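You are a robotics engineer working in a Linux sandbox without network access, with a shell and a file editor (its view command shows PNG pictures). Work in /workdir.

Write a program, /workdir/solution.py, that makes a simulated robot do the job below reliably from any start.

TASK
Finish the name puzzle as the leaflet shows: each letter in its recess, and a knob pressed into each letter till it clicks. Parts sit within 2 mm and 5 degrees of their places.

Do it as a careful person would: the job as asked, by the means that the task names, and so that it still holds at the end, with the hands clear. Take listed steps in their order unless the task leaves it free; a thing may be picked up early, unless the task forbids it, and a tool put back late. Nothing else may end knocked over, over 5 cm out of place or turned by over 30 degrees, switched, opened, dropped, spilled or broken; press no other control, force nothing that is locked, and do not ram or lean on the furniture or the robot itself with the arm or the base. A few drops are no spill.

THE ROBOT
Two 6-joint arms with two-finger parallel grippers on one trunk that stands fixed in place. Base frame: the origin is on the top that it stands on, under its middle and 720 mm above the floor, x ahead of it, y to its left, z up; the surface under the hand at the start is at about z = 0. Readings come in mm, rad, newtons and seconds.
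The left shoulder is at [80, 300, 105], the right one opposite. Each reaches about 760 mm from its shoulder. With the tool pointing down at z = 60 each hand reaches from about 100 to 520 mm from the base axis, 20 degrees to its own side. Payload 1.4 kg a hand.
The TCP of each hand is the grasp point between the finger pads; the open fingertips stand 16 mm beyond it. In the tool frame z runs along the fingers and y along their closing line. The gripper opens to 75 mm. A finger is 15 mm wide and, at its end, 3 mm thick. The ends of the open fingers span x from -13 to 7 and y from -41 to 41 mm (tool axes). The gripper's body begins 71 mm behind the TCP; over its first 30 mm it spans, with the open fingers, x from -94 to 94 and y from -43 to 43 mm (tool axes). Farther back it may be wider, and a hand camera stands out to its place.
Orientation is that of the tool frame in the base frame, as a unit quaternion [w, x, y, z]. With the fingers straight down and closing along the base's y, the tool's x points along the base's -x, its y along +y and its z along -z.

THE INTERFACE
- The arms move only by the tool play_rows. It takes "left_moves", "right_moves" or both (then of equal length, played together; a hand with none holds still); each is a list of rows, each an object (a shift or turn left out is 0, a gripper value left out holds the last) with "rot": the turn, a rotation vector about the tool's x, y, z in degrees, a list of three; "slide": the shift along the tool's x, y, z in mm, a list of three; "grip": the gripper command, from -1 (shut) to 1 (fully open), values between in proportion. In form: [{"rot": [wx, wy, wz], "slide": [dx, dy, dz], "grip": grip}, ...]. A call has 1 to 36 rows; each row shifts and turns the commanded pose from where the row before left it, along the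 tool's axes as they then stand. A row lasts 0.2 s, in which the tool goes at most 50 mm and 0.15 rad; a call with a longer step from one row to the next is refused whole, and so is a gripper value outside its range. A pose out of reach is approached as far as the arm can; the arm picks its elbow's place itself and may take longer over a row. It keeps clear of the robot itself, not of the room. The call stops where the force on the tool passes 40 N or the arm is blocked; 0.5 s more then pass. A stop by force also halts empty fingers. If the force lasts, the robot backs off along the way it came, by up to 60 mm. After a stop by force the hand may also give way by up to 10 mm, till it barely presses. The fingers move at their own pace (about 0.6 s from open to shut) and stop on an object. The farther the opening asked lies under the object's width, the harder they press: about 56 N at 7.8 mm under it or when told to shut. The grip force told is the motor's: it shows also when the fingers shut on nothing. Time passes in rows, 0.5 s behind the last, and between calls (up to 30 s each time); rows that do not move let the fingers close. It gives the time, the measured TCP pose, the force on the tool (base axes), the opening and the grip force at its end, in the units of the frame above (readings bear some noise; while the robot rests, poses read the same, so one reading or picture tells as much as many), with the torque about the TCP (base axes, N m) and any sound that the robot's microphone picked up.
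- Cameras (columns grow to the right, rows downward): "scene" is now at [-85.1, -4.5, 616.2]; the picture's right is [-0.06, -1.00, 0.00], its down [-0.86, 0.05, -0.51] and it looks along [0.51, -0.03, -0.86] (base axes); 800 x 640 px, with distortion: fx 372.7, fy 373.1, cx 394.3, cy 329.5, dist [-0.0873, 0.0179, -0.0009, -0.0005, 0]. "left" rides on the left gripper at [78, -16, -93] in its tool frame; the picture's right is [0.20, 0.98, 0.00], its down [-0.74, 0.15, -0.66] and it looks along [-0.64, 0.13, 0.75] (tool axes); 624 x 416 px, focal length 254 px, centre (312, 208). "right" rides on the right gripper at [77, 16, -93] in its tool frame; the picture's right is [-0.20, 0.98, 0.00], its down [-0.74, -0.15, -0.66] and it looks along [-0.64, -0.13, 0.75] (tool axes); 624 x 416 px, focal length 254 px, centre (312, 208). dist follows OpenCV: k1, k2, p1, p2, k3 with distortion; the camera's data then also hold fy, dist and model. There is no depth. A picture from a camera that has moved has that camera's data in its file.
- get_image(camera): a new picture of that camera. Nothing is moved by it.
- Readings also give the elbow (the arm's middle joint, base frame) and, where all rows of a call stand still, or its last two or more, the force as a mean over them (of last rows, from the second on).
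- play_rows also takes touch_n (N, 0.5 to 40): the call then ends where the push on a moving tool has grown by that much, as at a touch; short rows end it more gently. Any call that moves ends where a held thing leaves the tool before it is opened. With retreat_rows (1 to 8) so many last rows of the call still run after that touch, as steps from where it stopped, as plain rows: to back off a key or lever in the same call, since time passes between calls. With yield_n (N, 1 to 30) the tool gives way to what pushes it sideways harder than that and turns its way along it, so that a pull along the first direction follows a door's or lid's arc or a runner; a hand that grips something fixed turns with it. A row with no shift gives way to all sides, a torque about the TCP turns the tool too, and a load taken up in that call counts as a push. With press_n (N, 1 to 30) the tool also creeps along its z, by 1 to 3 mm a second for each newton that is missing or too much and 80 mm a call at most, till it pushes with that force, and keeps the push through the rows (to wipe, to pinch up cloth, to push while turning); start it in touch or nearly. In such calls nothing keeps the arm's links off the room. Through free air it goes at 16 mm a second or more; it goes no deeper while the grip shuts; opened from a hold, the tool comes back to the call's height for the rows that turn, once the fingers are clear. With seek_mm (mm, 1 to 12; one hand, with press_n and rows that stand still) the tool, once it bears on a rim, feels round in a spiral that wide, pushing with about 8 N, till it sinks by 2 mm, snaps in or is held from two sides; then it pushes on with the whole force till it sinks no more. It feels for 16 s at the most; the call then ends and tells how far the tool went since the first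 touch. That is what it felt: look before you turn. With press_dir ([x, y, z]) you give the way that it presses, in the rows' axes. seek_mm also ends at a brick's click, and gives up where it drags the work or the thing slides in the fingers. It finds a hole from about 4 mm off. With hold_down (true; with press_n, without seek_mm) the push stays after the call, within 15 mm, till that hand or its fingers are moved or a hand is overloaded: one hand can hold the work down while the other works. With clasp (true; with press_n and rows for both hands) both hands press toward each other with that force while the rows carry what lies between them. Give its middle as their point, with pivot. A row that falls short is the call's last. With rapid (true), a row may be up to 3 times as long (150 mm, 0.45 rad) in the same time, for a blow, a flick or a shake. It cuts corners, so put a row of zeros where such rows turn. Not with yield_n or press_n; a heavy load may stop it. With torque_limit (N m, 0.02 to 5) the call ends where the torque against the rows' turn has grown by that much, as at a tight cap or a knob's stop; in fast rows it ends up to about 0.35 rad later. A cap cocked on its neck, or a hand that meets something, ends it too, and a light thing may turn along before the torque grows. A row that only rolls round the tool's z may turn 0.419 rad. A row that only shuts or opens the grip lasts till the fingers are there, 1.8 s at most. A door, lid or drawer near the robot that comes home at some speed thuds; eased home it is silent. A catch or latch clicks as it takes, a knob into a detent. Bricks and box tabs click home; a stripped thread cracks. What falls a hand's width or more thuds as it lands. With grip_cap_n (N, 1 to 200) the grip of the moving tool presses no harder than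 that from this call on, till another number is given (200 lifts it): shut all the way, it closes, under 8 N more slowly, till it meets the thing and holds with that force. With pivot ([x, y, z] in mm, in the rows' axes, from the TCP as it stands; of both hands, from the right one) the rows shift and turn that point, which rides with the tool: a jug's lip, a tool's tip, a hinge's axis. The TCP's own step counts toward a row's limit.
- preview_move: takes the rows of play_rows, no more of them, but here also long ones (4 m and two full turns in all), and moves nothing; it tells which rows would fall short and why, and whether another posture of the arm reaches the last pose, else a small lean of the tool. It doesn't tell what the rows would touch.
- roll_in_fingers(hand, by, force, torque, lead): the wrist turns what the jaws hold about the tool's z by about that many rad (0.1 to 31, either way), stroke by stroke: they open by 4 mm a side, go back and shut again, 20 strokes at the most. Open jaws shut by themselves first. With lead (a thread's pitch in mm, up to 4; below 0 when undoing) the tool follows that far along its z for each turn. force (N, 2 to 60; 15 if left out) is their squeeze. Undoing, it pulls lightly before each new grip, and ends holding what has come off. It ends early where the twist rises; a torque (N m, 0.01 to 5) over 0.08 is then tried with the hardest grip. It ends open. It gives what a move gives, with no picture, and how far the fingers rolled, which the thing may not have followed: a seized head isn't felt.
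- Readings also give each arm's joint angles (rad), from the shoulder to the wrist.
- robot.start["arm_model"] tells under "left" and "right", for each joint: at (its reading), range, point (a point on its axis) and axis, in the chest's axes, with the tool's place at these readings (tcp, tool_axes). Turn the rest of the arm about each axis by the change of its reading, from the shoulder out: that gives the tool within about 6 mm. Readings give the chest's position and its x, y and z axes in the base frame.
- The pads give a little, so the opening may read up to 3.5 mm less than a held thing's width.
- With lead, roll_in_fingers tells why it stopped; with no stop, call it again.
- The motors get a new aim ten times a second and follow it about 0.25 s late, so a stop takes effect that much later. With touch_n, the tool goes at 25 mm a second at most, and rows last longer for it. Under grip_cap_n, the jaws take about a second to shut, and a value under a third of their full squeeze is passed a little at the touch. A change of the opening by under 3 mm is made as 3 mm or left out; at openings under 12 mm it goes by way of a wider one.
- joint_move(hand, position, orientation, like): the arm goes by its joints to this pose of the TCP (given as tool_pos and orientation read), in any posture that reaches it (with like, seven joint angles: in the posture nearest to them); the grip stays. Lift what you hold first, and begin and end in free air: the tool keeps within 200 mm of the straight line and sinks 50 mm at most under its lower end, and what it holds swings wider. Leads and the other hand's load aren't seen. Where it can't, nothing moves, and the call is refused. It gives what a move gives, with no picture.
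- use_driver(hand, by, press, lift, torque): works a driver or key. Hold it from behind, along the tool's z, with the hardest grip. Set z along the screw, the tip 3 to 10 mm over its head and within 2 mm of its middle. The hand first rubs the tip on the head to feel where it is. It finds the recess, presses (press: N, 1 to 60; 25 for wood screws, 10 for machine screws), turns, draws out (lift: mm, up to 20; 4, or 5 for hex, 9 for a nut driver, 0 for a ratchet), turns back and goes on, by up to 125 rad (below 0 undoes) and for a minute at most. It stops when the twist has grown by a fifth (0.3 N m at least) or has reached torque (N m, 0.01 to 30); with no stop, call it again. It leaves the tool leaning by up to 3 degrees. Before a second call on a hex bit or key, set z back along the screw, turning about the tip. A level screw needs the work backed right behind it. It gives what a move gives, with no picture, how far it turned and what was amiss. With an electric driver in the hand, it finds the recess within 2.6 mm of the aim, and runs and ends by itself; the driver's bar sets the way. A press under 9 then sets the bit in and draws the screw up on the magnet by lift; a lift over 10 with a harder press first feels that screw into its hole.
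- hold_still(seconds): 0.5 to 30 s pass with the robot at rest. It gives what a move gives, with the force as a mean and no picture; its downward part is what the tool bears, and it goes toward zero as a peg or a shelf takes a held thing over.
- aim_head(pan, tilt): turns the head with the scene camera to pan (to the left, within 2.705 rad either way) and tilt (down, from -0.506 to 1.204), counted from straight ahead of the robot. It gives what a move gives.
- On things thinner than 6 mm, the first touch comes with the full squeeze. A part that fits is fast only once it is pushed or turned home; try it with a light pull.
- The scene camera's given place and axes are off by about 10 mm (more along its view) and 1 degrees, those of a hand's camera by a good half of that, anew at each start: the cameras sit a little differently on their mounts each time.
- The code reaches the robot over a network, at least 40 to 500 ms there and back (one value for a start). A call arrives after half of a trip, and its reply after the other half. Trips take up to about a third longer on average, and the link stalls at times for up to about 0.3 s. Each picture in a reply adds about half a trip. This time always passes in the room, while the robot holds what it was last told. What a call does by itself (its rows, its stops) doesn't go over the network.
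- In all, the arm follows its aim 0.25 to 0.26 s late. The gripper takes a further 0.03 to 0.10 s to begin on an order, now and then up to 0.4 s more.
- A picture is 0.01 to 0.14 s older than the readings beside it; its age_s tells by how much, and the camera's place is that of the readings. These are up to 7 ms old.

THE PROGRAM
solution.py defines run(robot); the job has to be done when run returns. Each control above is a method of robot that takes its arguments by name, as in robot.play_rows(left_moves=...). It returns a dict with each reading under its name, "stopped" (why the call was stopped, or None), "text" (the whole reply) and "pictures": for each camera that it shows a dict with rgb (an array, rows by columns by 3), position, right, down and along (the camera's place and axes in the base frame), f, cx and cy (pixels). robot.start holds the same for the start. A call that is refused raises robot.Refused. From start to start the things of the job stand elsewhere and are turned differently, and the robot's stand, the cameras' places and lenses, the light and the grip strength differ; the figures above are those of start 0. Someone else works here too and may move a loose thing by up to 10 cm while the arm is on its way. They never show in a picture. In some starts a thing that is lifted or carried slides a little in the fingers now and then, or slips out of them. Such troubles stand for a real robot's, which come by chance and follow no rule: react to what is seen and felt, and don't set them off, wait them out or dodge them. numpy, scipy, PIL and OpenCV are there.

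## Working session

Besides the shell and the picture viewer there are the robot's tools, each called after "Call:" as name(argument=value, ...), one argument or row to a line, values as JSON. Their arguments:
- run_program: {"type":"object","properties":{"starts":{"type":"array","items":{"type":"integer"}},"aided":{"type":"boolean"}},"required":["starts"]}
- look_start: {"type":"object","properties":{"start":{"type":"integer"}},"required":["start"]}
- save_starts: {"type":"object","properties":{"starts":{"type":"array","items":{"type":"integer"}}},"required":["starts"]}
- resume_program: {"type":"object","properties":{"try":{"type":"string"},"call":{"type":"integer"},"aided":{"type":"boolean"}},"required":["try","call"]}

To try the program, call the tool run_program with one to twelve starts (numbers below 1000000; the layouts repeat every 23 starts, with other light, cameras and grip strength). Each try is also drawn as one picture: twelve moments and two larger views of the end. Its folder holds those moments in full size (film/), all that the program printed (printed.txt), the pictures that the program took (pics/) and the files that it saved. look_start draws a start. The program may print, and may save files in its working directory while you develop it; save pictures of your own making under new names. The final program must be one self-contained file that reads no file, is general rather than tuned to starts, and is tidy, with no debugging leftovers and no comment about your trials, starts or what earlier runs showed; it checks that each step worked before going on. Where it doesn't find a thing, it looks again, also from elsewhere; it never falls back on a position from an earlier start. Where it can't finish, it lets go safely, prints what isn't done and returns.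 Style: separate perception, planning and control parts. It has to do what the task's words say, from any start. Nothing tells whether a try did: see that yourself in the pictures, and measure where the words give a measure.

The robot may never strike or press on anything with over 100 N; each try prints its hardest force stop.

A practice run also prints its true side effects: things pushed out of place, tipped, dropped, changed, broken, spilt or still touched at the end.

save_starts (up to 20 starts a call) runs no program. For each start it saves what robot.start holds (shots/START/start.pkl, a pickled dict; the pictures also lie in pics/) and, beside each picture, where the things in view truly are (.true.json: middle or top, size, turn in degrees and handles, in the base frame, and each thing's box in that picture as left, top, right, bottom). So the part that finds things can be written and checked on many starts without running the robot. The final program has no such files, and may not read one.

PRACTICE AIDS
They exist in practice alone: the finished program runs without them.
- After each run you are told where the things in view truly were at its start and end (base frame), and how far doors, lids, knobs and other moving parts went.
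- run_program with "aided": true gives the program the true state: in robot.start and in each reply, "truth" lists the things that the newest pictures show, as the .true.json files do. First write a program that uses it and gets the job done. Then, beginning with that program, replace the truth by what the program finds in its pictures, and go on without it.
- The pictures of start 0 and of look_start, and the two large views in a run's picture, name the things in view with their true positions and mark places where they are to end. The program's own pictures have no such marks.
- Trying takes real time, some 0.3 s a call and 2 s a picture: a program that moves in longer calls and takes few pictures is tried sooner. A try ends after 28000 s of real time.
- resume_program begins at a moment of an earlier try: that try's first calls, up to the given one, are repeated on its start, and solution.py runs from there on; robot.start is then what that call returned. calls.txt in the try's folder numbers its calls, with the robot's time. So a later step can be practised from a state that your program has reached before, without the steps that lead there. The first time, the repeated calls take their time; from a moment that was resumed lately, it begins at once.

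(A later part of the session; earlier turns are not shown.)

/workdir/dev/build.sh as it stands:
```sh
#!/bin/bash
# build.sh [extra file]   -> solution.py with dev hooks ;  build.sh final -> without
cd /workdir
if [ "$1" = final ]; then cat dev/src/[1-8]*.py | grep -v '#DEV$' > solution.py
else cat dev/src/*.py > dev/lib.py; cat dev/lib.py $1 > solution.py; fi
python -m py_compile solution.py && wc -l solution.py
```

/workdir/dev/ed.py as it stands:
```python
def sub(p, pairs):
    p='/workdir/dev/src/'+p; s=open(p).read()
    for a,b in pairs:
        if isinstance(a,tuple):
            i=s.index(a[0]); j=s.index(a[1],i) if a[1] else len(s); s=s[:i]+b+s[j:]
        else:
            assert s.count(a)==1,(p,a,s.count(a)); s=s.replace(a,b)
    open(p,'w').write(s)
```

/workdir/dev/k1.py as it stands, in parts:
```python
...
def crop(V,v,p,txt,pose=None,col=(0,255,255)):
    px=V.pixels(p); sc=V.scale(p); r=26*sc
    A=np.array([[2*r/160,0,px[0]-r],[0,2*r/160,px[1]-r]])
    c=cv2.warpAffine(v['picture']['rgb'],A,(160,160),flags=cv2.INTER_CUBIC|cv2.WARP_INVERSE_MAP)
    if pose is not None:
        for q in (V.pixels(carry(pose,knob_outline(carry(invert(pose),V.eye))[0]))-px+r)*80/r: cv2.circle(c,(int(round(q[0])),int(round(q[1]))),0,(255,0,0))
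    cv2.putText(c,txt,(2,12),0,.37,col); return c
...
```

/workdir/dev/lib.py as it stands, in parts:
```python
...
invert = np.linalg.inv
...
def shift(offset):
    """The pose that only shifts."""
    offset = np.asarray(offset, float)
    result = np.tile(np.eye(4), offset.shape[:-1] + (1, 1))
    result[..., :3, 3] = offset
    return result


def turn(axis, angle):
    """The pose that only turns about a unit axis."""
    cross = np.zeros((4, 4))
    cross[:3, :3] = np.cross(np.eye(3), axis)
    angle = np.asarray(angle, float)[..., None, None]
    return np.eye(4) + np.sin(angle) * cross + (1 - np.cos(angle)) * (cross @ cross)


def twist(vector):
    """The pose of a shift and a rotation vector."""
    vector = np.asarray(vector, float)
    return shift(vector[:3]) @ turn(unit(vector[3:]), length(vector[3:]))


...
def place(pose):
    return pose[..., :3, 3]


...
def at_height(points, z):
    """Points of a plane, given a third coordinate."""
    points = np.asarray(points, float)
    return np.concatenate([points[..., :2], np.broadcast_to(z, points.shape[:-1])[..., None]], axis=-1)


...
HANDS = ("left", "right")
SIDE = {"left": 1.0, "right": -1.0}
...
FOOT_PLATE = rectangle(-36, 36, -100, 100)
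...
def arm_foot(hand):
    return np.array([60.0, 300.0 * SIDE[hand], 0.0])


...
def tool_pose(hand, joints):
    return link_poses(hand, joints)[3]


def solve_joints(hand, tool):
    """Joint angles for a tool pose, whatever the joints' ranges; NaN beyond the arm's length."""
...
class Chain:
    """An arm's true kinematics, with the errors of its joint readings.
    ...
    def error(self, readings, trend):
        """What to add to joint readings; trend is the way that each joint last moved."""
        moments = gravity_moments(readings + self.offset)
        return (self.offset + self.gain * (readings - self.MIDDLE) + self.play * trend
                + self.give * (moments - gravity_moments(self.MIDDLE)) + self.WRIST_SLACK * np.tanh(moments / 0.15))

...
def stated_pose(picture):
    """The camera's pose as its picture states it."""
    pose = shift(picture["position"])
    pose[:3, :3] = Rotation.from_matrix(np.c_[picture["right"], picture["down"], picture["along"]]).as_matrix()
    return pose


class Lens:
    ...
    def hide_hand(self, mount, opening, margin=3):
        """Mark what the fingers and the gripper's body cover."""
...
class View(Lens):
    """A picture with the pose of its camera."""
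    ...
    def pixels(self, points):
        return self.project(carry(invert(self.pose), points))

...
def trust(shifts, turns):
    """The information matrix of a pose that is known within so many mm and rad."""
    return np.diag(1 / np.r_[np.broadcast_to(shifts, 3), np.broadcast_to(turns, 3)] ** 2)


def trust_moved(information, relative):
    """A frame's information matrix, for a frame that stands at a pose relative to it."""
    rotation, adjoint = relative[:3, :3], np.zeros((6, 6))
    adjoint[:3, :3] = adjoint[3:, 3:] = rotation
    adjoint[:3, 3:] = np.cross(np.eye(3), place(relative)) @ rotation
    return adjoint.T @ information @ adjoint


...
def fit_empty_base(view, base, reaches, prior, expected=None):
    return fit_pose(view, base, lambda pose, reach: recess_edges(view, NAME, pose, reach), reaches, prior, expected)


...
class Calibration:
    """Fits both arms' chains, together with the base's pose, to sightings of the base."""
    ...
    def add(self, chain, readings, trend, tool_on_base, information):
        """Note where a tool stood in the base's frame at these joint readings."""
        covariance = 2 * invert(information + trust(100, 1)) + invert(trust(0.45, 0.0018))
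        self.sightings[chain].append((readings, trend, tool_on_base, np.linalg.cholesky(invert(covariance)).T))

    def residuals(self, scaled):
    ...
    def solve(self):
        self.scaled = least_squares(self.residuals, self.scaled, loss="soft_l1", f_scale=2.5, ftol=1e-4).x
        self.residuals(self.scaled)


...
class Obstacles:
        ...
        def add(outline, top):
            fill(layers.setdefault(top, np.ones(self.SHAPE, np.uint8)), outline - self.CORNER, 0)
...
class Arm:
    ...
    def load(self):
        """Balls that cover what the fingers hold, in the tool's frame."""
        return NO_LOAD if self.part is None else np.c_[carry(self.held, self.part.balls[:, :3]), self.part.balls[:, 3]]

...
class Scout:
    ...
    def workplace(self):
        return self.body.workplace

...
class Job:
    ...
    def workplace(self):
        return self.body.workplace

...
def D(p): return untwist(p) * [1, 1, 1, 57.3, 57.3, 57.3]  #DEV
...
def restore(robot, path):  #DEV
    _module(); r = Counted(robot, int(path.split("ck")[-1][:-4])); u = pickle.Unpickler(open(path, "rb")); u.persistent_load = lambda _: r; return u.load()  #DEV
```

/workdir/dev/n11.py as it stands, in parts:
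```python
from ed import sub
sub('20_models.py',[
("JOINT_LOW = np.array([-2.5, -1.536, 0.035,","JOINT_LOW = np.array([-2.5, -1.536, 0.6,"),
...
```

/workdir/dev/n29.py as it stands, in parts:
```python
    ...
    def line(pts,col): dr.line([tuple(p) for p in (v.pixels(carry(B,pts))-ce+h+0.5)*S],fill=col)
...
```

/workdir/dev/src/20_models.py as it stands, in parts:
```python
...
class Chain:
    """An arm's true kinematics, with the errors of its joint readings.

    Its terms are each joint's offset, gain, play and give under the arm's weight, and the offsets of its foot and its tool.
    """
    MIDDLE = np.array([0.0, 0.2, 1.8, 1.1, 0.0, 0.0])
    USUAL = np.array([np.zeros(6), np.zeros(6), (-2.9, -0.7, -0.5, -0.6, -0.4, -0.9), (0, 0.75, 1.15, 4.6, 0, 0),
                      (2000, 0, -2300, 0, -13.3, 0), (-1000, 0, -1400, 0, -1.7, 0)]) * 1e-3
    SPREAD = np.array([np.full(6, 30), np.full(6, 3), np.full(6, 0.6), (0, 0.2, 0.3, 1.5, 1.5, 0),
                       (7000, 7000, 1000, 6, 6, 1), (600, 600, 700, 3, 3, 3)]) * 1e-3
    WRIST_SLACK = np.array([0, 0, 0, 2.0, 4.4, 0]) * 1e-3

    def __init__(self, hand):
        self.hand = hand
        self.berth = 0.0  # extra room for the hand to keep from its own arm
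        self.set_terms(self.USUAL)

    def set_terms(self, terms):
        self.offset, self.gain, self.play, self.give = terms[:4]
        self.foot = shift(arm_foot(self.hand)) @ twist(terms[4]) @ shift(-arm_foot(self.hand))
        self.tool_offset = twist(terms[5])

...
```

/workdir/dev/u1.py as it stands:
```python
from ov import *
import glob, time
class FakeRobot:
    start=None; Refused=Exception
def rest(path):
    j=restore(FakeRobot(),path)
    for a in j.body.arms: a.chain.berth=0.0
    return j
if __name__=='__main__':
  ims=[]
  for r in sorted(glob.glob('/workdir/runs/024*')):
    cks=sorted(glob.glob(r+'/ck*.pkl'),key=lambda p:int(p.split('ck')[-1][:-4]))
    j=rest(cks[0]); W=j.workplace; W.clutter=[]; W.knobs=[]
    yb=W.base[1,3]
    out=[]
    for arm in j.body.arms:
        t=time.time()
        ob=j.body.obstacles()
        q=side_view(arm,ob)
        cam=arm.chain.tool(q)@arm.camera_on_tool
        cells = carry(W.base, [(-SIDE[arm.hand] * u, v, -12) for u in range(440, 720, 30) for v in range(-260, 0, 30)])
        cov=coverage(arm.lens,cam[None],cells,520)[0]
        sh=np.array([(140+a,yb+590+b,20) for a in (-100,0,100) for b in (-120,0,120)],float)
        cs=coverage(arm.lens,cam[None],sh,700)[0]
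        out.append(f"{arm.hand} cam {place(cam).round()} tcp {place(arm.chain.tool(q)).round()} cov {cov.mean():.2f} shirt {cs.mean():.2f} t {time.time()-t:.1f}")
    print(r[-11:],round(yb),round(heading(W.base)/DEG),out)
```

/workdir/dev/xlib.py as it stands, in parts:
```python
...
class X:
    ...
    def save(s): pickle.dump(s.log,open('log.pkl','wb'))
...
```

```bash
cd /workdir/runs/026_start48; ls pics | head -50; head -c 1500 calls.txt; cat pics/$(ls pics | grep json | sed -n 8p); head -40 trace.txt; ls /workdir/dev
```

```text
000_left.json
000_left.png
000_right.json
000_right.png
000_scene.json
000_scene.png
008_scene.json
008_scene.png
010_scene.json
010_scene.png
013_left.json
013_left.png
016_left.json
016_left.png
018_left.json
018_left.png
021_left.json
021_left.png
024_left.json
024_left.png
026_left.json
026_left.png
029_left.json
029_left.png
036_right.json
036_right.png
039_right.json
039_right.png
041_right.json
041_right.png
045_right.json
045_right.png
048_right.json
048_right.png
050_right.json
050_right.png
053_right.json
053_right.png
059_left.json
059_left.png
063_right.json
063_right.png
065_right.json
065_right.png
069_right.json
069_right.png
076_left.json
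076_left.png
080_left.json
080_left.png
1 0.9 s joint_move
2 6.1 s play_rows
3 7.1 s joint_move
4 12.2 s play_rows
5 13.8 s aim_head
6 14.1 s get_image
7 16.2 s aim_head
8 16.5 s get_image
9 23.5 s play_rows
10 23.9 s get_image
11 28.8 s play_rows
12 29.2 s get_image
13 32.9 s play_rows
14 33.3 s get_image
15 36.8 s play_rows
16 37.3 s get_image
17 44.4 s play_rows
18 44.9 s get_image
19 48.8 s play_rows
20 49.2 s get_image
21 53.5 s play_rows
22 53.9 s get_image
23 64.5 s play_rows
24 66.8 s play_rows
25 76.1 s play_rows
26 77.8 s play_rows
27 78.1 s get_image
28 82.4 s play_rows
29 82.9 s get_image
30 86.6 s play_rows
31 87.0 s get_image
32 95.3 s play_rows
33 97.6 s play_rows
34 98.0 s get_image
35 100.7 s play_rows
36 101.1 s get_image
37 103.9 s play_rows
38 104.3 s get_image
39 108.4 s play_rows
40 108.8 s get_image
41 122.6 s play_rows
42 127.7 s play_rows
43 131.0 s play_rows
44 131.5 s get_image
45 135.2 s play_rows
46 139.8 s play_rows
47 140.2 s get_image
48 146.5 s play_rows
49 146.9 s get_image
50 156.9 s play_rows
51 158.9 s play_rows
52 159.3 s get_image
53 171.2 s play_rows
54 175.1 s play_rows
55 184.7 s play_rows
56 189.0 s play_rows
57 189.4 s get_image
58 201.3 s play_rows
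59 205.6 s play_rows
60 206.0 s get_image
61 210.8 s play_rows
62 211.2 s get_image
63 222.9 s play_rows
64 229.8 s play_rows
65 230.2 s get_image
66 235.0 s play_rows
67 235.4 s get_image
68 243.4 s play_rows
69 253.2 s play_rows
70 254.6 s play_rows
71 255.0 s get_image
72 258.3 s play_rows
73 267.9 s play_rows
74 277.8 s pl{"position": [205.4, 39.1, 226.3], "right": [-0.2468, 0.9562, -0.1574], "down": [0.8103, 0.2927, 0.5076], "along": [0.5314, -0.0024, -0.8471], "f": 254.1, "cx": 312.0, "cy": 208.0, "age_s": 0.028}[2]    base 1.00 245 [-12.82 -11.69 -15.01  -4.75   3.42  -3.17]
[2]    base 1.00 248 [ -7.37 -14.92   0.53  -5.74   1.57  -3.62]
[2]    base 1.00 197 [-26.35  12.77   9.21  -4.43   5.06  -3.99]
[2]    base 1.00 257 [-37.29   0.58  -8.63  -5.34   7.92  -3.65]
[2]    base 1.00 148 [-33.92  37.13   2.39   0.45  10.24  -3.6 ]
[2]    base 0.37 95 [ 29.63   8.23 -41.08  26.77  11.08  -6.46]
[2]    base 1.00 214 [-17.09 -18.34 -21.4   -6.89   4.66  -3.72]
[2] calibrated left 6 [321.96 141.26  18.  ] -89.92 0.72
[2]    base 1.00 233 [ -6.75 -23.59   0.53   0.58  -0.35  -0.93]
[2]    base 1.00 146 [ -6.63 -25.11  -1.68  -0.13  -0.74  -0.71]
[2]    base 1.00 153 [ -6.84 -22.44   1.55   0.63  -0.19  -1.14]
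[2]    base 1.00 255 [ -6.23 -18.93   2.28   0.53  -0.2   -1.15]
[2]    base 1.00 244 [ -6.71 -20.41   4.81   0.52   0.18  -0.89]
[2]    base 1.00 178 [ -8.21 -19.25   3.92   0.58   0.43  -0.73]
[2]    base 1.00 235 [ -6.58 -22.26   2.1    0.5   -0.48  -1.06]
[2] calibrated right 7 [312.76 140.87  18.  ] -91.27 0.61
[2]    letter H [263.41 -97.55   4.33] 105.99 [ 0.68 -0.67] 0.99 142
[2]    letter A [ 195.67 -231.69    4.68] 20.34 [1.54 1.44] 0.96 96
[2]    letter E [ 364.1  -286.67   -0.38] 171.40 [ 0.54 -9.93] 1.00 149
[2]    letter L [390.57 384.46   6.05] -43.88 [-2.41  1.54] 1.00 75
[4] clutter [(array([ 68.51, 637.71]), array([295.3 , 906.43]))]
[5]    stands [0.   0.   0.   0.   0.12]
[5]    knob 0.79 [ 392.4  -130.33   11.65] [ 0.65 -0.75 -0.12] 0
[6]    stands [0.   0.   0.   0.36 0.  ]
[6]    knob 0.86 [ 393.   -129.95   11.65] [ 0.65 -0.75 -0.12] 1
[6]    knob 0.81 [ 354.9  -122.22   11.65] [ 0.22 -0.97 -0.12] 0
[7]    letter A [ 191.55 -234.44    4.1 ] 19.27 [-0.37  1.61] 1.00 96
[7]    knob 0.86 [ 350.98 -124.74   11.65] [ 0.22 -0.97 -0.12] 1
[7]    knob 0.86 [ 388.56 -132.87   11.65] [ 0.63 -0.77 -0.12] 1
[8]    knob 0.85 [ 353.34 -123.42   11.65] [ 0.22 -0.97 -0.12] 1
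[8]    knob 0.79 [ 391.06 -131.28   11.65] [ 0.64 -0.76 -0.12] 1
[10]    knob 0.81 [417.3  555.26  10.27] [-0.99  0.06 -0.12] 0
[11]    letter Z [260.16 564.99   6.38] 145.76 [ 1.71 -0.43] 1.00 66
[11]    knob 0.88 [204.72 535.96  11.65] [ 0.87  0.47 -0.12] 0
[11]    knob 0.75 [426.42 560.68   5.65] [-0.99  0.06 -0.12] 1
[11]    knob 0.50 [334.   610.18   5.65] [ 0.64  0.76 -0.12] 0
[11] searched 3 ['H', 'A', 'Z', 'E', 'L'] [(0.86, array([ 393., -130.,   12.])), (0.86, array([ 351., -125.,   12.])), (0.81, array([417., 555.,  10.])), (0.88, array([205., 536.,  12.])), (0.5, array([334., 610.,   6.]))]
[11] checkpoint 67
[11] ===== do_letter H 235.00
[12]    letter H [263.42 -98.73   5.06] -74.25 [-0.63  0.42] 1.00 94
a1.py
a2.out
a2.py
b1.py
b2.py
basefits.pkl
basefits2.pkl
bound.pkl
build.sh
c1.py
c10.py
c11.py
c12.py
c13.py
c14.py
c2.py
c3.py
c4.py
c5.py
c6.py
c7.py
c8.py
c9.py
colours.pkl
d1.py
dump.py
e1.py
e10.py
e11.py
e12.py
e13.py
e2.py
e3.py
e4.py
e5.py
e6.py
e7.py
e8.py
e9.py
ed.py
f1.py
g1.py
g2.py
g3.py
h1.py
h2.py
h3.py
ins.pkl
ins0.pkl
ins1.pkl
k0.py
k1.py
k2.py
k3.py
k4.py
k5.py
k6.py
k7.py
k8.py
kin.py
lay.py
letterposes.pkl
lib.py
lst.py
m1.png
m2.png
m3.png
mont.py
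n1.py
n10.py
n11.py
n12.py
n13.py
n14.py
n15.py
n16.py
n17.py
n18.py
n19.py
n1b.py
n2.py
n20.py
n21.py
n22.py
n23.py
n24.py
n24b.py
n25.py
n26.py
n27.py
n28.py
n29.py
n3.py
n30.py
n31.py
n32.py
n33.py
n34.py
n35.py
n3b.py
n4.py
n5.py
n6.py
n7.py
n8.py
n9.py
o0.txt
o1.txt
ov.py
p1.py
p2.py
p3.py
q1.py
r1.py
r2.py
r3.py
s1.py
s2.py
s3.py
s4.py
shelves.pkl
sight.pkl
src
src_bak1
src_bak2
src_bak3
src_bak4
src_bak5
src_bak6
t1.py
tr.sh
ts0.pkl
ts1.pkl
u1.py
u2.py
u3.py
u4.py
u5.py
u6.py
u7.py
u8.py
vis0.py
xlib.py
```

```bash
cd /workdir/dev && cat > v1.py <<'EOF'
from u1 import *
import json, os, re
out={}
def pic(path):
    d=json.load(open(path+'.json')); d['rgb']=np.array(Image.open(path+'.png').convert('RGB')); return d
for r in sorted(glob.glob('/workdir/runs/02[3-6]*')):
    cks=sorted(glob.glob(r+'/ck*.pkl'),key=lambda p:int(p.split('ck')[-1][:-4]))
    if not cks or not os.path.exists(r+'/log.pkl') or int(cks[0].split('ck')[-1][:-4])>120: continue
    try: j=restore(FakeRobot(),cks[0])
    except Exception as e: print(r,e); continue
    L=pickle.load(open(r+'/log.pkl','rb'))
    files=sorted(f[:-4] for f in glob.glob(r+'/pics/*.png') if not f.endswith('scene.png') and '000_' not in f)
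    rec=dict(base=j.workplace.base,arms={})
    for a in j.body.arms:
        S=[]
        for f in [f for f in files if f.endswith(a.hand)][:7]:
            p=pic(f); q=solve_joints(a.hand,stated_pose(p)@invert(a.stated_mount))
            P=min((x for x in L['plays'] if x['hand']==a.hand),key=lambda x:np.abs(x['q']-q).max())
            tr=np.tanh((P['cmd']-q)/0.004)
            tool=a.chain.tool(q+a.chain.error(q,tr))
            v=View(p,tool@a.camera_on_tool); v.hide_hand(a.camera_on_tool,75)
            fit=fit_empty_base(v,j.workplace.base,(8,5,3,2,2),trust(60,0.2))
            if fit.support>0.7 and fit.count>=50:
                tob=invert(fit.pose)@tool
                S.append((q,tr,tob,trust_moved(fit.information,tob)))
        p0=pic(r+'/pics/000_'+a.hand)
        rec['arms'][a.hand]=dict(S=S,q0=solve_joints(a.hand,stated_pose(p0)@invert(a.stated_mount)),mount=a.camera_on_tool,stated=a.stated_mount)
    out[os.path.basename(r)]=rec
    print(r,[len(x['S']) for x in rec['arms'].values()],place(rec['base']))
pickle.dump(out,open('cal.pkl','wb'))
EOF
python v1.py
```

```text
Traceback (most recent call last):
  File "/workdir/dev/v1.py", line 20, in <module>
    tool=a.chain.tool(q+a.chain.error(q,tr))
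                        ~~~~~~~~~~~~~^^^^^^
  File "/workdir/dev/lib.py", line 246, in error
    + self.give * (moments - gravity_moments(self.MIDDLE)) + self.WRIST_SLACK * np.tanh(moments / 0.15))
      ^^^^^^^^^
AttributeError: 'Chain' object has no attribute 'give'
```

```bash
cd /workdir/dev && sed -i 's/02\[3-6\]/02[4-6]/' v1.py && sed -i "s/    L=pickle.load/    if not hasattr(j.body.arms[0].chain,'give'): continue\n    L=pickle.load/" v1.py && python v1.py
```

```text
/workdir/runs/024_start24 [7, 7] [294.69 -47.21  18.  ]
/workdir/runs/024_start26 [7, 7] [299.56 154.34  18.  ]
/workdir/runs/024_start29 [7, 7] [289.98 149.39  18.  ]
/workdir/runs/024_start30 [7, 7] [293.34 -50.58  18.  ]
/workdir/runs/024_start32 [7, 7] [297.41 154.26  18.  ]
/workdir/runs/024_start34 [7, 7] [283.43 -50.63  18.  ]
/workdir/runs/024_start38 [7, 7] [292.59 -54.21  18.  ]
/workdir/runs/024_start42 [7, 7] [292.28 -50.43  18.  ]
/workdir/runs/026_start47 [7, 7] [294.6  -48.44  18.  ]
/workdir/runs/026_start48 [7, 7] [312.76 140.87  18.  ]
/workdir/runs/026_start50 [7, 7] [287.14 -47.84  18.  ]
/workdir/runs/026_start51 [7, 7] [274.17  51.57  18.  ]
/workdir/runs/026_start52 [7, 7] [290.52 151.5   18.  ]
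/workdir/runs/026_start53 [7, 7] [293.94 -51.36  18.  ]
/workdir/runs/026_start54 [7, 7] [289.38  49.87  18.  ]
/workdir/runs/026_start56 [7, 7] [300.46  51.93  18.  ]
```

```bash
cd /workdir/dev && cat > v2.py <<'EOF'
from u1 import *
data=pickle.load(open('cal.pkl','rb'))
rows=[]
for name,rec in data.items():
    yb=[-50,50,150,250][int(np.argmin(np.abs(np.array([-50,50,150,250])-rec['base'][1,3])))]
    true=shift([295,yb,18])@turn(Z,-np.pi/2)
    chains=[Chain(h) for h in HANDS]
    c=Calibration(chains,true)
    S=Chain.SPREAD.copy(); S[4,:2]=60; S[0]=0.08
    c.SPREAD=np.r_[S.ravel(),S.ravel(),0.5,0.5,0.003]
    for ch in chains:
        for s in rec['arms'][ch.hand]['S']: c.add(ch,*s)
    c.solve()
    res=np.std(c.residuals(c.scaled)[75:])
    for ch in chains:
        q0=rec['arms'][ch.hand]['q0']
        foot=place(ch.foot@shift(arm_foot(ch.hand)))-arm_foot(ch.hand)
        e0=place(ch.tool(q0+ch.error(q0,np.zeros(6))))-place(tool_pose(ch.hand,q0))
        print(name[-7:],f"{ch.hand:5s} res {res:.2f} off",(ch.offset*1e3).round(),'foot',foot.round(1),'err at start',e0.round(1))
        rows.append(np.r_[ch.offset,foot,e0,SIDE[ch.hand]])
rows=np.array(rows); print(rows.mean(0)*np.r_[[1e3]*6,[1]*7],rows.std(0)*np.r_[[1e3]*6,[1]*7])
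np.save('calrows.npy',rows)
EOF
python v2.py
```

```text
start24 left  res 0.48 off [  2.   8.  16.  26. -18. -11.] foot [10.5  0.7 -2.4] err at start [ 0.5 -1.  -0.4]
start24 right res 0.48 off [  8.  10. -10. -16. -21. -49.] foot [-5.  -1.1 -2.4] err at start [ 1.5 -0.6  0.2]
start26 left  res 0.37 off [-5. 13. -1.  4. 10. -9.] foot [ 2.3 -0.1 -2.2] err at start [1.1 0.8 0.5]
start26 right res 0.37 off [ 10.   1.   5. -71. -10. -35.] foot [-12.   -1.7  -2.1] err at start [ 2.6  1.  -0.7]
start29 left  res 0.38 off [  5.   0.   9.  14. -15.  36.] foot [ 5.9  1.2 -2.3] err at start [ 5.3 -5.6 -4.2]
start29 right res 0.38 off [-3. 12.  7. 26. 33. 19.] foot [10.9 -2.  -2.6] err at start [1.9 2.2 0.5]
start30 left  res 0.65 off [ -0.  15.  -1.   3.   3. -35.] foot [ 2.5 -1.8 -2.2] err at start [1.4 0.8 0.5]
start30 right res 0.65 off [-10.  -0.  10.  12.  13.  71.] foot [ 5.7  4.2 -1.9] err at start [1.2 0.9 0.3]
start32 left  res 0.45 off [-13.  15.   6. -17.  55.  -2.] foot [-0.2 -4.6 -1.7] err at start [-4.8  1.4 -2.3]
start32 right res 0.45 off [  9.   5.   9. -11. -23. -56.] foot [ 1.3 -0.6 -2.5] err at start [0.5 0.8 0.2]
start34 left  res 0.71 off [ -1. -10.  27.  84. -13.  70.] foot [23.2  5.7 -3.1] err at start [-2.   0.3  2. ]
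start34 right res 0.71 off [ 14.  -0.   7.  25. -48.  23.] foot [ 8.1  3.6 -2.3] err at start [0.4 3.3 1.2]
start38 left  res 0.50 off [ 10.  13.   2. -38. -36. -62.] foot [-5.5  0.2 -1.8] err at start [ 1.6 -1.1 -0.1]
start38 right res 0.50 off [ 18.   5.   7.  27. -64.  -4.] foot [ 9.   4.1 -2.9] err at start [ 0.5 -2.1  1.3]
start42 left  res 0.41 off [-3. 18.  4. 20.  4. 26.] foot [ 7.9  1.1 -2.4] err at start [ 0.7 -0.2  0.5]
start42 right res 0.41 off [ -3.  16.  -4.  25.   3. -13.] foot [ 6.  -0.6 -2.5] err at start [ 1.2 -0.1  1.2]
start47 left  res 0.37 off [  6.   3.  21.  23. -19.  -9.] foot [11.1  0.2 -2.4] err at start [-0.3 -1.1 -0.6]
start47 right res 0.37 off [  8.   6.  -6. -18. -21. -51.] foot [-4.5 -1.4 -2.4] err at start [ 1.6 -0.7  0.5]
start48 left  res 0.71 off [  -8.    3.   -3. -143.  -13.   83.] foot [-30.2   9.5  -1.9] err at start [-18.7  38.2   1.4]
start48 right res 0.71 off [ 1.  8. -5. -4. 11. 13.] foot [-0.2 -1.6 -2.4] err at start [2.7 0.  0.6]
start50 left  res 0.49 off [ -9.   4.  11.  37.  29. -19.] foot [11.3 -2.6 -2.7] err at start [0.5 1.1 0. ]
start50 right res 0.49 off [ -1.  10.  11.  25.   7. -22.] foot [ 9.8 -0.1 -1.8] err at start [0.6 1.6 0.1]
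start51 left  res 0.41 off [-0.  7. 14. 64. 10. 10.] foot [19.9 -2.  -2.5] err at start [ 1.1 -0.2  0.7]
start51 right res 0.41 off [-12.  -6.  13.  88.  26.   5.] foot [23.9 -0.6 -2.7] err at start [0.7 0.3 3.4]
start52 left  res 0.53 off [  1.  -2.   6.  17. -15.  44.] foot [ 6.6  2.2 -2.1] err at start [ 8.5 -5.3 -1.5]
start52 right res 0.53 off [-9. 12.  5. 26. 32. 24.] foot [ 7.1 -1.3 -2.4] err at start [-0.2  0.8  0.2]
start53 left  res 0.30 off [ -0.  12.   3.   3.   4. -38.] foot [ 3.  -2.4 -2.2] err at start [ 0.5 -0.2  0.4]
start53 right res 0.30 off [-6.  4. 11. 10. 12. 67.] foot [ 6.2  4.  -2.4] err at start [ 1.9  1.1 -0.8]
start54 left  res 0.55 off [-11.   5.   1.  30.   9. -11.] foot [ 9.5 -0.2 -2.2] err at start [ 1.8 -0.5  1.2]
start54 right res 0.55 off [-5.  8. 10. 26. 12. 52.] foot [ 9.3  1.9 -2.5] err at start [0.5 0.5 0.3]
start56 left  res 0.40 off [ -3.   9.   0. -38.  13. -29.] foot [-7.2 -2.9 -2. ] err at start [ 0.7  0.5 -0.3]
start56 right res 0.40 off [  2.   6.   5. -15.  -3. -68.] foot [ 0.3 -3.1 -1.9] err at start [2.  0.3 0.5]
[-0.28  6.6   6.    7.66 -1.    0.67  4.59  0.25 -2.31  0.54  1.17  0.22  0.  ] [ 7.68  6.37  7.59 41.77 24.08 40.49 10.06  2.91  0.31  4.    6.87  1.27  1.  ]
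```

```bash
cd /workdir/dev && cat >> v2.py <<'EOF'
print()
k=0
for name,rec in data.items():
    for h in HANDS:
        q0=rec['arms'][h]['q0']; r=rows[k]; k+=1
        home=np.array([0,0.078,1.72,1.36,0,0])
        e=place(tool_pose(h,home+r[:6]))-place(tool_pose(h,home))+r[6:9]
        print(name[-7:],h,q0,place(tool_pose(h,q0)).round(),e.round(1))
EOF
python v2.py | tail -32
```

```text
start24 left [-0.01  0.07  1.75  1.32 -0.01  0.01] [306. 295. 125.] [ 0.9 -1.4 -5.8]
start24 right [ 0.01  0.08  1.74  1.33  0.01 -0.01] [ 306. -296.  126.] [ 1.6 -0.4 -3.5]
start26 left [-0.01  0.07  1.74  1.33 -0.01  0.01] [306. 295. 127.] [ 1.8  0.7 -4.8]
start26 right [ 0.01  0.09  1.73  1.36  0.01 -0.01] [ 304. -295.  127.] [ 3.9  0.9 -6.1]
start29 left [ 1.37  0.29  1.49  1.35  0.   -1.36] [ 87. 643. 128.] [ 0.3 -1.7 -3.5]
start29 right [ 0.01  0.08  1.74  1.33  0.01 -0.01] [ 308. -295.  126.] [ 3.4  2.  -5.1]
start30 left [-0.01  0.07  1.74  1.33 -0.01  0.01] [306. 295. 127.] [ 2.4  0.1 -5.2]
start30 right [ 0.01  0.08  1.74  1.33  0.   -0.02] [ 307. -296.  125.] [ 0.7  0.9 -3.3]
start32 left [ 1.03  0.03  1.77  1.32  0.01 -1.02] [161. 544. 131.] [ 2.9  1.5 -7. ]
start32 right [0.01 0.08 1.74 1.33 0.01 0.  ] [ 307. -296.  126.] [ 1.9  0.1 -6. ]
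start34 left [-0.    0.07  1.76  1.3  -0.02  0.01] [308. 295. 122.] [-3.   0.2 -1.1]
start34 right [-0.65  0.09  1.72  1.32  0.01  0.65] [ 255. -481.  126.] [ 0.6 -2.  -2. ]
start38 left [-0.01  0.08  1.7   1.38 -0.01  0.01] [304. 295. 138.] [ 3.4 -0.5 -7. ]
start38 right [ 0.01  0.08  1.74  1.33  0.02 -0.01] [ 307. -295.  126.] [ 1.2 -2.2 -3.6]
start42 left [-0.01  0.07  1.74  1.33 -0.01  0.01] [306. 295. 128.] [ 2.6 -0.1 -6.2]
start42 right [ 0.01  0.08  1.74  1.33  0.01 -0.01] [ 307. -295.  126.] [ 1.6 -0.2 -3.9]
start47 left [-0.01  0.07  1.75  1.32 -0.01  0.01] [306. 295. 125.] [ 0.6 -1.1 -6.1]
start47 right [ 0.01  0.08  1.74  1.33  0.01 -0.01] [ 307. -295.  126.] [ 1.3 -0.8 -3.5]
start48 left [ 1.37  0.01  1.69  1.44  0.01 -1.36] [ 68. 568. 155.] [ 5.3  1.4 -6.2]
start48 right [ 0.01  0.08  1.74  1.33  0.01 -0.01] [ 307. -296.  126.] [ 2.  -0.2 -3.5]
start50 left [-0.01  0.07  1.76  1.31 -0.01  0.01] [306. 295. 123.] [-0.1  0.9 -3.6]
start50 right [ 0.01  0.08  1.74  1.33  0.01 -0.01] [ 307. -295.  126.] [ 1.5  1.8 -5. ]
start51 left [-0.01  0.07  1.76  1.3  -0.01  0.01] [309. 295. 121.] [ 1.5 -0.9 -3.2]
start51 right [ 0.01  0.06  1.74  1.32  0.01 -0.01] [ 308. -295.  129.] [-0.2  0.8  1.4]
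start52 left [ 1.37  0.28  1.49  1.35  0.   -1.36] [ 87. 642. 128.] [ 1.2 -1.9 -2. ]
start52 right [ 0.01  0.08  1.74  1.33  0.01 -0.01] [ 308. -295.  126.] [ 0.   0.8 -4.6]
start53 left [-0.01  0.07  1.74  1.33 -0.01  0.01] [306. 296. 127.] [ 1.9 -0.1 -5.4]
start53 right [ 0.01  0.08  1.74  1.33  0.   -0.02] [ 307. -296.  125.] [ 1.4  1.6 -4.9]
start54 left [-0.01  0.07  1.75  1.32 -0.01  0.01] [307. 296. 126.] [ 2.3 -0.7 -2.1]
start54 right [ 0.01  0.08  1.74  1.33  0.01 -0.01] [ 307. -295.  126.] [ 1.   0.4 -4.9]
start56 left [-0.01  0.07  1.7   1.38 -0.01  0.01] [304. 295. 139.] [ 2.2 -0.3 -5.7]
start56 right [0.01 0.08 1.74 1.33 0.01 0.01] [ 307. -296.  126.] [ 3.1 -0.1 -5. ]
```

```bash
cd /workdir/dev && python - <<'EOF'
from ed import sub
sub('20_models.py',[
('''    Its terms are each joint's offset, gain, play and give under the arm's weight, and the offsets of its foot and its tool.
    """
    MIDDLE = np.array([0.0, 0.2, 1.8, 1.1, 0.0, 0.0])
    USUAL = np.array([np.zeros(6), np.zeros(6), (-2.9, -0.7, -0.5, -0.6, -0.4, -0.9), (0, 0.75, 1.15, 4.6, 0, 0),
                      (2000, 0, -2300, 0, -13.3, 0), (-1000, 0, -1400, 0, -1.7, 0)]) * 1e-3
    SPREAD = np.array([np.full(6, 30), np.full(6, 3), np.full(6, 0.6), (0, 0.2, 0.3, 1.5, 1.5, 0),
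                       (7000, 7000, 1000, 6, 6, 1), (600, 600, 700, 3, 3, 3)]) * 1e-3
''','''    Its terms are each joint's offset, gain, play and give under the arm's weight, and the offsets of its foot and its tool.
    The arm is zeroed in its middle posture: there the joints' offsets tilt the tool, but hardly shift it.
    """
    MIDDLE = np.array([0.0, 0.08, 1.72, 1.36, 0.0, 0.0])
    USUAL = np.array([(0, 6, 6, 0, 0, 0), np.zeros(6), (-2.9, -0.7, -0.5, -0.6, -0.4, -0.9), (0, 0.75, 1.15, 4.6, 0, 0),
                      (1500, 0, -2300, 0, -13.3, 0), (-1000, 0, -1400, 0, -1.7, 0)]) * 1e-3
    SPREAD = np.array([(12, 12, 12, 55, 35, 50), np.full(6, 3), np.full(6, 0.6), (0, 0.2, 0.3, 1.5, 1.5, 0),
                       (2000, 2000, 1000, 6, 6, 1), (600, 600, 700, 3, 3, 3)]) * 1e-3
'''),
('''        self.foot = shift(arm_foot(self.hand)) @ twist(terms[4]) @ shift(-arm_foot(self.hand))
''','''        drift = place(tool_pose(self.hand, self.MIDDLE + self.offset) - tool_pose(self.hand, self.MIDDLE))
        self.foot = shift(arm_foot(self.hand) - at_height(drift, 0)) @ twist(terms[4]) @ shift(-arm_foot(self.hand))
''')])
EOF
./build.sh && cat > v3.py <<'EOF'
from u1 import *
data=pickle.load(open('cal.pkl','rb'))
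rng=np.random.default_rng(1); E=[];T=[]
for name,rec in data.items():
    yb=[-50,50,150,250][int(np.argmin(np.abs(np.array([-50,50,150,250])-rec['base'][1,3])))]
    true=shift([295,yb,18])@turn(Z,-np.pi/2)
    chains=[Chain(h) for h in HANDS]
    c=Calibration(chains,true@shift([*rng.normal(0,12,2),0])@turn(Z,rng.normal(0,0.02)))
    out=[]
    for ch in chains:
        for s in rec['arms'][ch.hand]['S']: c.add(ch,*s)
        c.solve(); out.append(D(invert(true)@c.base)[[0,1,5]])
    res=np.std(c.residuals(c.scaled)[75:]); E.append(np.r_[tuple(out)])
    T+=list(c.scaled[:72].reshape(2,36))
    print(name[-7:],f"res {res:.2f}",*out)
print(np.mean(E,0),np.std(E,0)); T=np.array(T); print(T.mean(0).reshape(6,6)); print(T.std(0).reshape(6,6))
EOF
python v3.py
```

```text
2583 solution.py
start24 res 0.49 [-1.12  0.85  0.02] [-0.69  0.41 -0.11]
start26 res 0.37 [0.49 0.87 0.34] [ 0.55 -0.62 -0.2 ]
start29 res 0.38 [-1.83  0.54 -0.21] [-0.11  0.25 -0.21]
start30 res 0.65 [ 0.09 -0.47  0.06] [ 0.57 -0.08  0.17]
start32 res 0.46 [1.46 0.3  0.63] [ 0.77 -0.95  0.08]
start34 res 0.72 [0.8  4.17 0.03] [-0.69  2.1  -0.34]
start38 res 0.50 [-0.89 -5.13 -0.53] [-1.53 -0.84 -0.03]
start42 res 0.42 [-0.09  1.78  0.38] [-0.13 -0.09  0.12]
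start47 res 0.37 [-1.46 -2.93 -0.51] [-1.07  0.1  -0.12]
start48 res 0.71 [ 1.32 -2.47  0.46] [ 0.72 -2.75  0.3 ]
start50 res 0.49 [1.48 2.87 0.28] [ 1.61  0.57 -0.04]
start51 res 0.41 [-0.35  0.66  0.15] [0.15 0.45 0.19]
start52 res 0.53 [-1.98 -0.61 -0.13] [-0.71  0.13  0.18]
start53 res 0.30 [-0.17 -1.89 -0.22] [ 0.8  -0.36  0.04]
start54 res 0.55 [-0.66  0.7   0.43] [-0.18 -0.49  0.21]
start56 res 0.40 [-0.27 -0.13  0.13] [-0.23 -1.03 -0.06]
[-0.2  -0.06  0.08 -0.01 -0.2   0.01] [1.07 2.19 0.33 0.79 0.99 0.17]
[[-0.01 -0.02 -0.01  0.13 -0.03  0.01]
 [-0.3   0.02 -0.01 -0.    0.15  0.01]
 [-0.12 -0.03  0.12  0.09  0.06  0.  ]
 [-0.   -0.   -0.02 -0.01 -0.03 -0.  ]
 [-0.01  0.01 -0.   -0.02 -0.14 -0.  ]
 [-0.31  0.09  0.15  0.17 -0.07 -0.02]]
[[0.53 0.39 0.48 0.77 0.68 0.81]
 [0.35 0.28 0.33 0.24 0.3  0.14]
 [0.27 0.21 0.25 0.33 0.32 0.18]
 [0.   0.14 0.06 0.2  0.07 0.  ]
 [0.19 0.36 0.35 0.37 0.7  0.04]
 [0.57 0.5  0.29 0.71 0.41 0.11]]
```

```bash
cd /workdir/dev && cat > v4.py <<'EOF'
from u1 import *
import json
ims=[]
for s,foot in (('48',{'left':(-30,9.5),'right':(0,-1.6)}),('51',{'left':(20,-2),'right':(24,0)})):
    r='/workdir/runs/026_start'+s
    d=json.load(open(r+'/pics/000_scene.json')); d['rgb']=np.array(Image.open(r+'/pics/000_scene.png').convert('RGB'))
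    v=View(d,stated_pose(d)); im=Image.fromarray(d['rgb']); dr=ImageDraw.Draw(im)
    for h in HANDS:
        for off,col in (((0,0),(255,0,0)),(foot[h],(0,255,0))):
            px=v.pixels(at_height(arm_foot(h)[:2]+FOOT_PLATE+off,10)); dr.line([tuple(p) for p in np.r_[px,px[:1]]],fill=col)
    ims.append(im.crop((0,250,800,640)))
W=Image.new('RGB',(800,780)); W.paste(ims[0],(0,0)); W.paste(ims[1],(0,390)); W.resize((1400,1365),Image.BICUBIC).save('m1.png')
EOF
python v4.py
```

```text
(no output)
```

View /workdir/dev/m1.png

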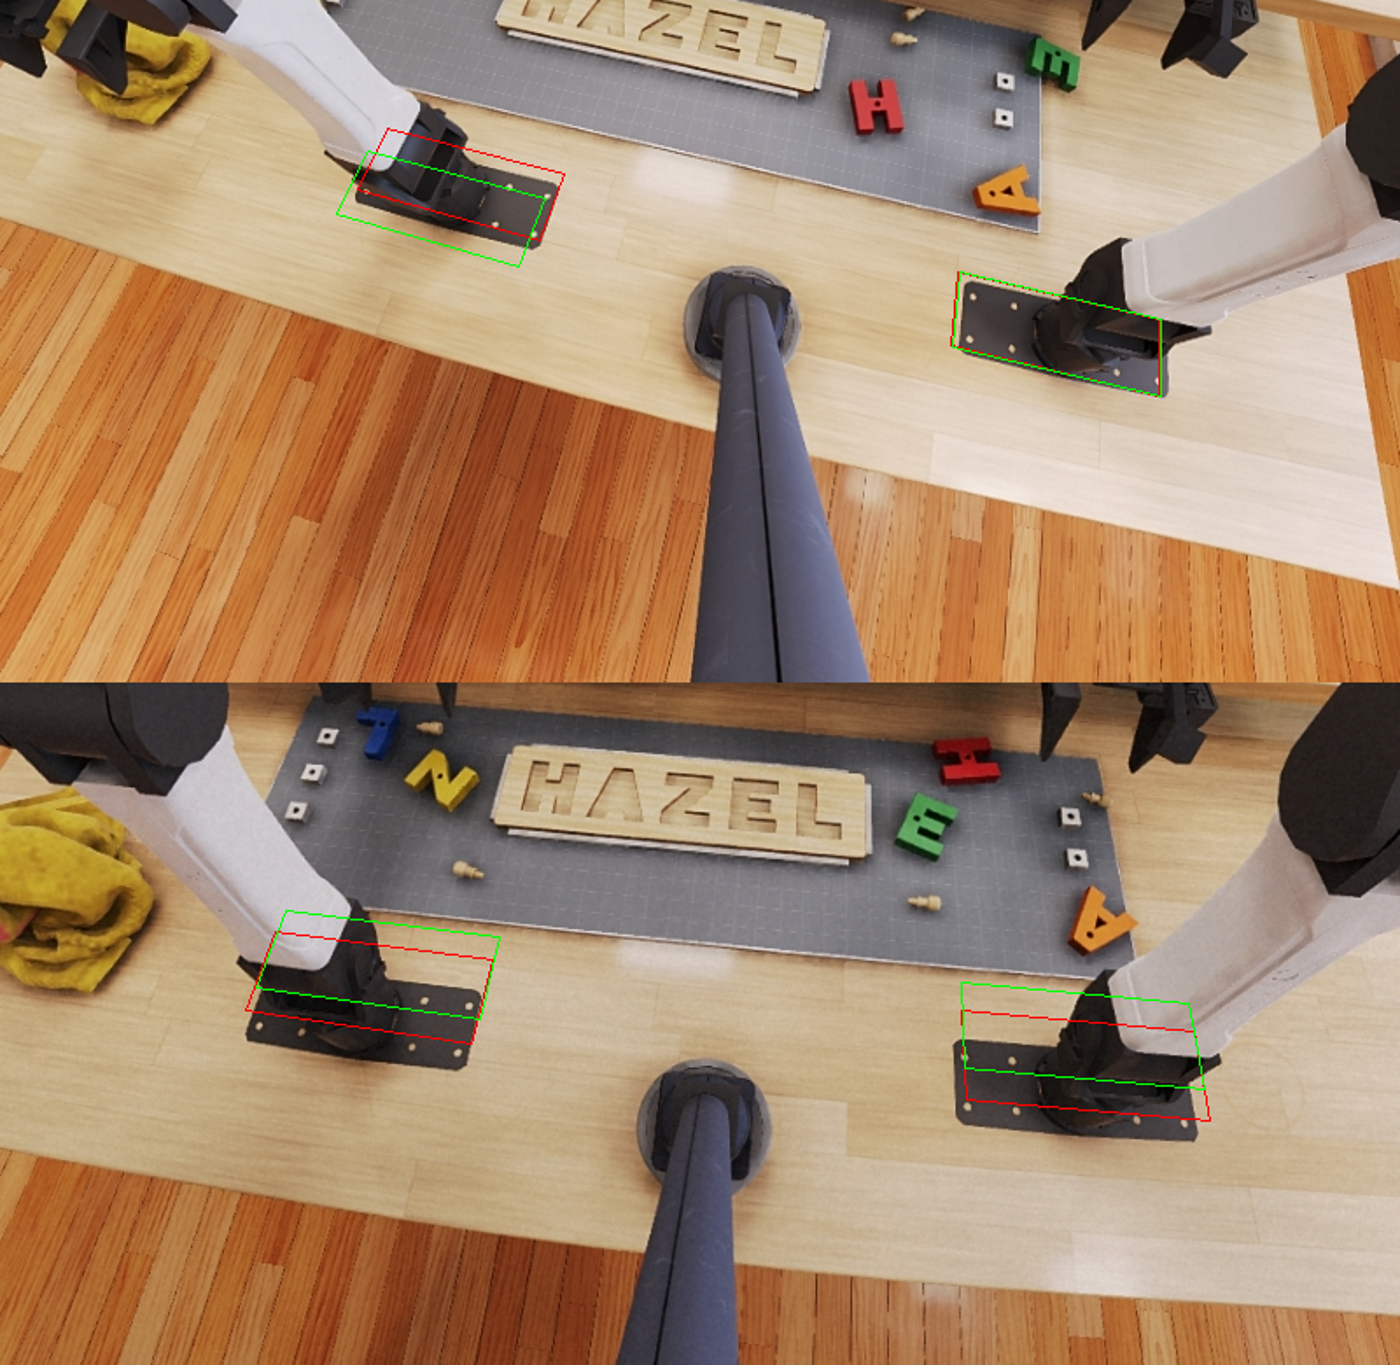

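```bash
cd /workdir/dev && ls ../shots | tr '\n' ' '; cat > v5.py <<'EOF'
from u1 import *
for s in sorted(glob.glob('/workdir/shots/*/start.pkl'),key=lambda p:int(p.split('/')[-2]))[:23]:
    d=pickle.load(open(s,'rb')); out=[]
    for h in HANDS:
        a=d[h+'_joint angles']; side=SIDE[h]
        q=np.array([-side*a[0],a[1],a[3],a[4],side*(a[5]-np.pi/2),side*a[6]])
        m=d['arm_model'][h]
        out+=[(np.array(d[h+'_tool_pos'])-place(tool_pose(h,q))).round(1)]
        if s.split('/')[-2] in ('2',) : print(m)
    print(s.split('/')[-2],*out,d['chest position'])
EOF
python v5.py
```

```text
0 1 10 11 12 13 14 15 16 17 18 19 2 20 21 22 23 24 3 4 5 6 7 8 9 0 [-0.  -0.  -0.1] [0.3 0.1 0.1] [0.0, -0.0, 105.0]
1 [-0.4 -0.1 -0.3] [0.4 0.2 0.1] [0.0, 0.0, 105.1]
{'at': [-1.3741, 0.01361, 0.0, 1.69087, 1.44007, 1.57429, -1.36363], 'range': [[-2.58309, 3.01942], [-1.53589, 2.05949], [0.0, 0.0], [0.03491, 3.05433], [-1.53589, 1.53589], [0.03491, 3.10669], [-2.05949, 2.05949]], 'point': [[60.0, 300.0, -40.9], [63.9, 319.6, 0.0], [63.9, 319.6, 0.0], [64.6, 323.1, 264.0], [113.6, 569.1, 290.8], [121.3, 607.6, 216.7], [113.4, 568.8, 181.5]], 'axis': [[0.0, 0.0, -1.0], [-0.9807, 0.1954, 0.0], [0.0, 0.0, 0.0], [-0.9807, 0.1954, 0.0], [-0.9807, 0.1954, 0.0], [0.1954, 0.9807, -0.0031], [0.004, 0.0023, 1.0]], 'slides': [False, False, False, False, False, False, False], 'tcp': [68.9, 568.1, 50.7], 'tool_axes': [[-0.9999, -0.0105, 0.004], [-0.0105, 0.9999, -0.0023], [-0.004, -0.0023, -1.0]]}
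{'at': [0.00908, 0.08308, 0.0, 1.73835, 1.33518, 1.56172, 0.01292], 'range': [[-2.58309, 3.01942], [-1.53589, 2.05949], [0.0, 0.0], [0.03491, 3.05433], [-1.53589, 1.53589], [0.03491, 3.10669], [-2.05949, 2.05949]], 'point': [[60.0, -300.0, -40.9], [80.0, -299.8, 0.0], [80.0, -299.8, 0.0], [101.9, -299.6, 263.1], [354.1, -297.3, 260.5], [392.5, -297.0, 185.9], [352.5, -297.0, 151.2]], 'axis': [[0.0, 0.0, 1.0], [-0.0091, 1.0, 0.0], [0.0, 0.0, 0.0], [-0.0091, 1.0, 0.0], [-0.0091, 1.0, 0.0], [-0.9998, -0.0091, 0.0149], [-0.015, 0.0089, -0.9998]], 'slides': [False, False, False, False, False, False, False], 'tcp': [306.5, -295.7, 20.9], 'tool_axes': [[-0.9999, 0.0038, 0.0151], [0.0039, 1.0, 0.0089], [-0.015, 0.0089, -0.9998]]}
2 [-0.2  0.3 -0. ] [-0.1  0.1  0.1] [-0.1, -0.1, 105.0]
3 [ 0.2 -0.   0.2] [ 0.1 -0.1  0.1] [0.2, -0.1, 105.0]
4 [-0.2  0.2 -0.1] [ 0.   0.2 -0.3] [0.0, 0.1, 104.9]
5 [ 0.2 -0.1  0.1] [-0.3  0.  -0.4] [0.0, -0.1, 104.8]
6 [ 0.2 -0.2  0.4] [-0.5  0.1 -0.3] [0.2, -0.1, 104.8]
7 [ 0.1 -0.3 -0.2] [ 0.1  0.1 -0.2] [-0.1, -0.1, 105.1]
8 [-0.2  0.   0.2] [ 0.4  0.  -0. ] [-0.0, -0.0, 105.1]
9 [0.2 0.4 0.2] [-0.3  0.2  0.1] [0.1, -0.1, 105.1]
10 [-0.3 -0.2 -0.3] [ 0.2  0.1 -0. ] [-0.2, 0.2, 104.8]
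11 [ 0.5 -0.1  0.2] [ 0.1 -0.1  0.6] [-0.1, 0.1, 104.9]
12 [ 0.2  0.4 -0. ] [ 0.  -0.1  0.1] [0.0, 0.1, 105.0]
13 [ 0. -0.  0.] [ 0.2 -0.1 -0.2] [-0.0, -0.1, 105.0]
14 [-0.3 -0.1  0. ] [0.2 0.  0.2] [0.2, 0.1, 104.9]
15 [-0.  -0.4 -0.2] [-0.1  0.1 -0. ] [0.1, 0.0, 105.0]
16 [0.2 0.2 0.6] [-0.  -0.2  0.1] [0.1, 0.0, 104.9]
17 [ 0.  -0.2 -0. ] [ 0.1 -0.2 -0.1] [-0.1, 0.0, 105.1]
18 [-0.1  0.1 -0.1] [-0.   0.1 -0. ] [-0.0, -0.1, 105.1]
19 [ 0.1 -0.2  0.1] [-0.4  0.2 -0.2] [0.2, -0.1, 104.9]
20 [0.3 0.1 0.1] [ 0.2 -0.1 -0.3] [0.0, 0.1, 105.1]
21 [-0.1 -0.2 -0.1] [ 0.  -0.2  0.8] [0.2, -0.0, 105.1]
22 [ 0.2 -0.1  0.1] [ 0.2 -0.1 -0.1] [0.0, -0.0, 104.9]
```

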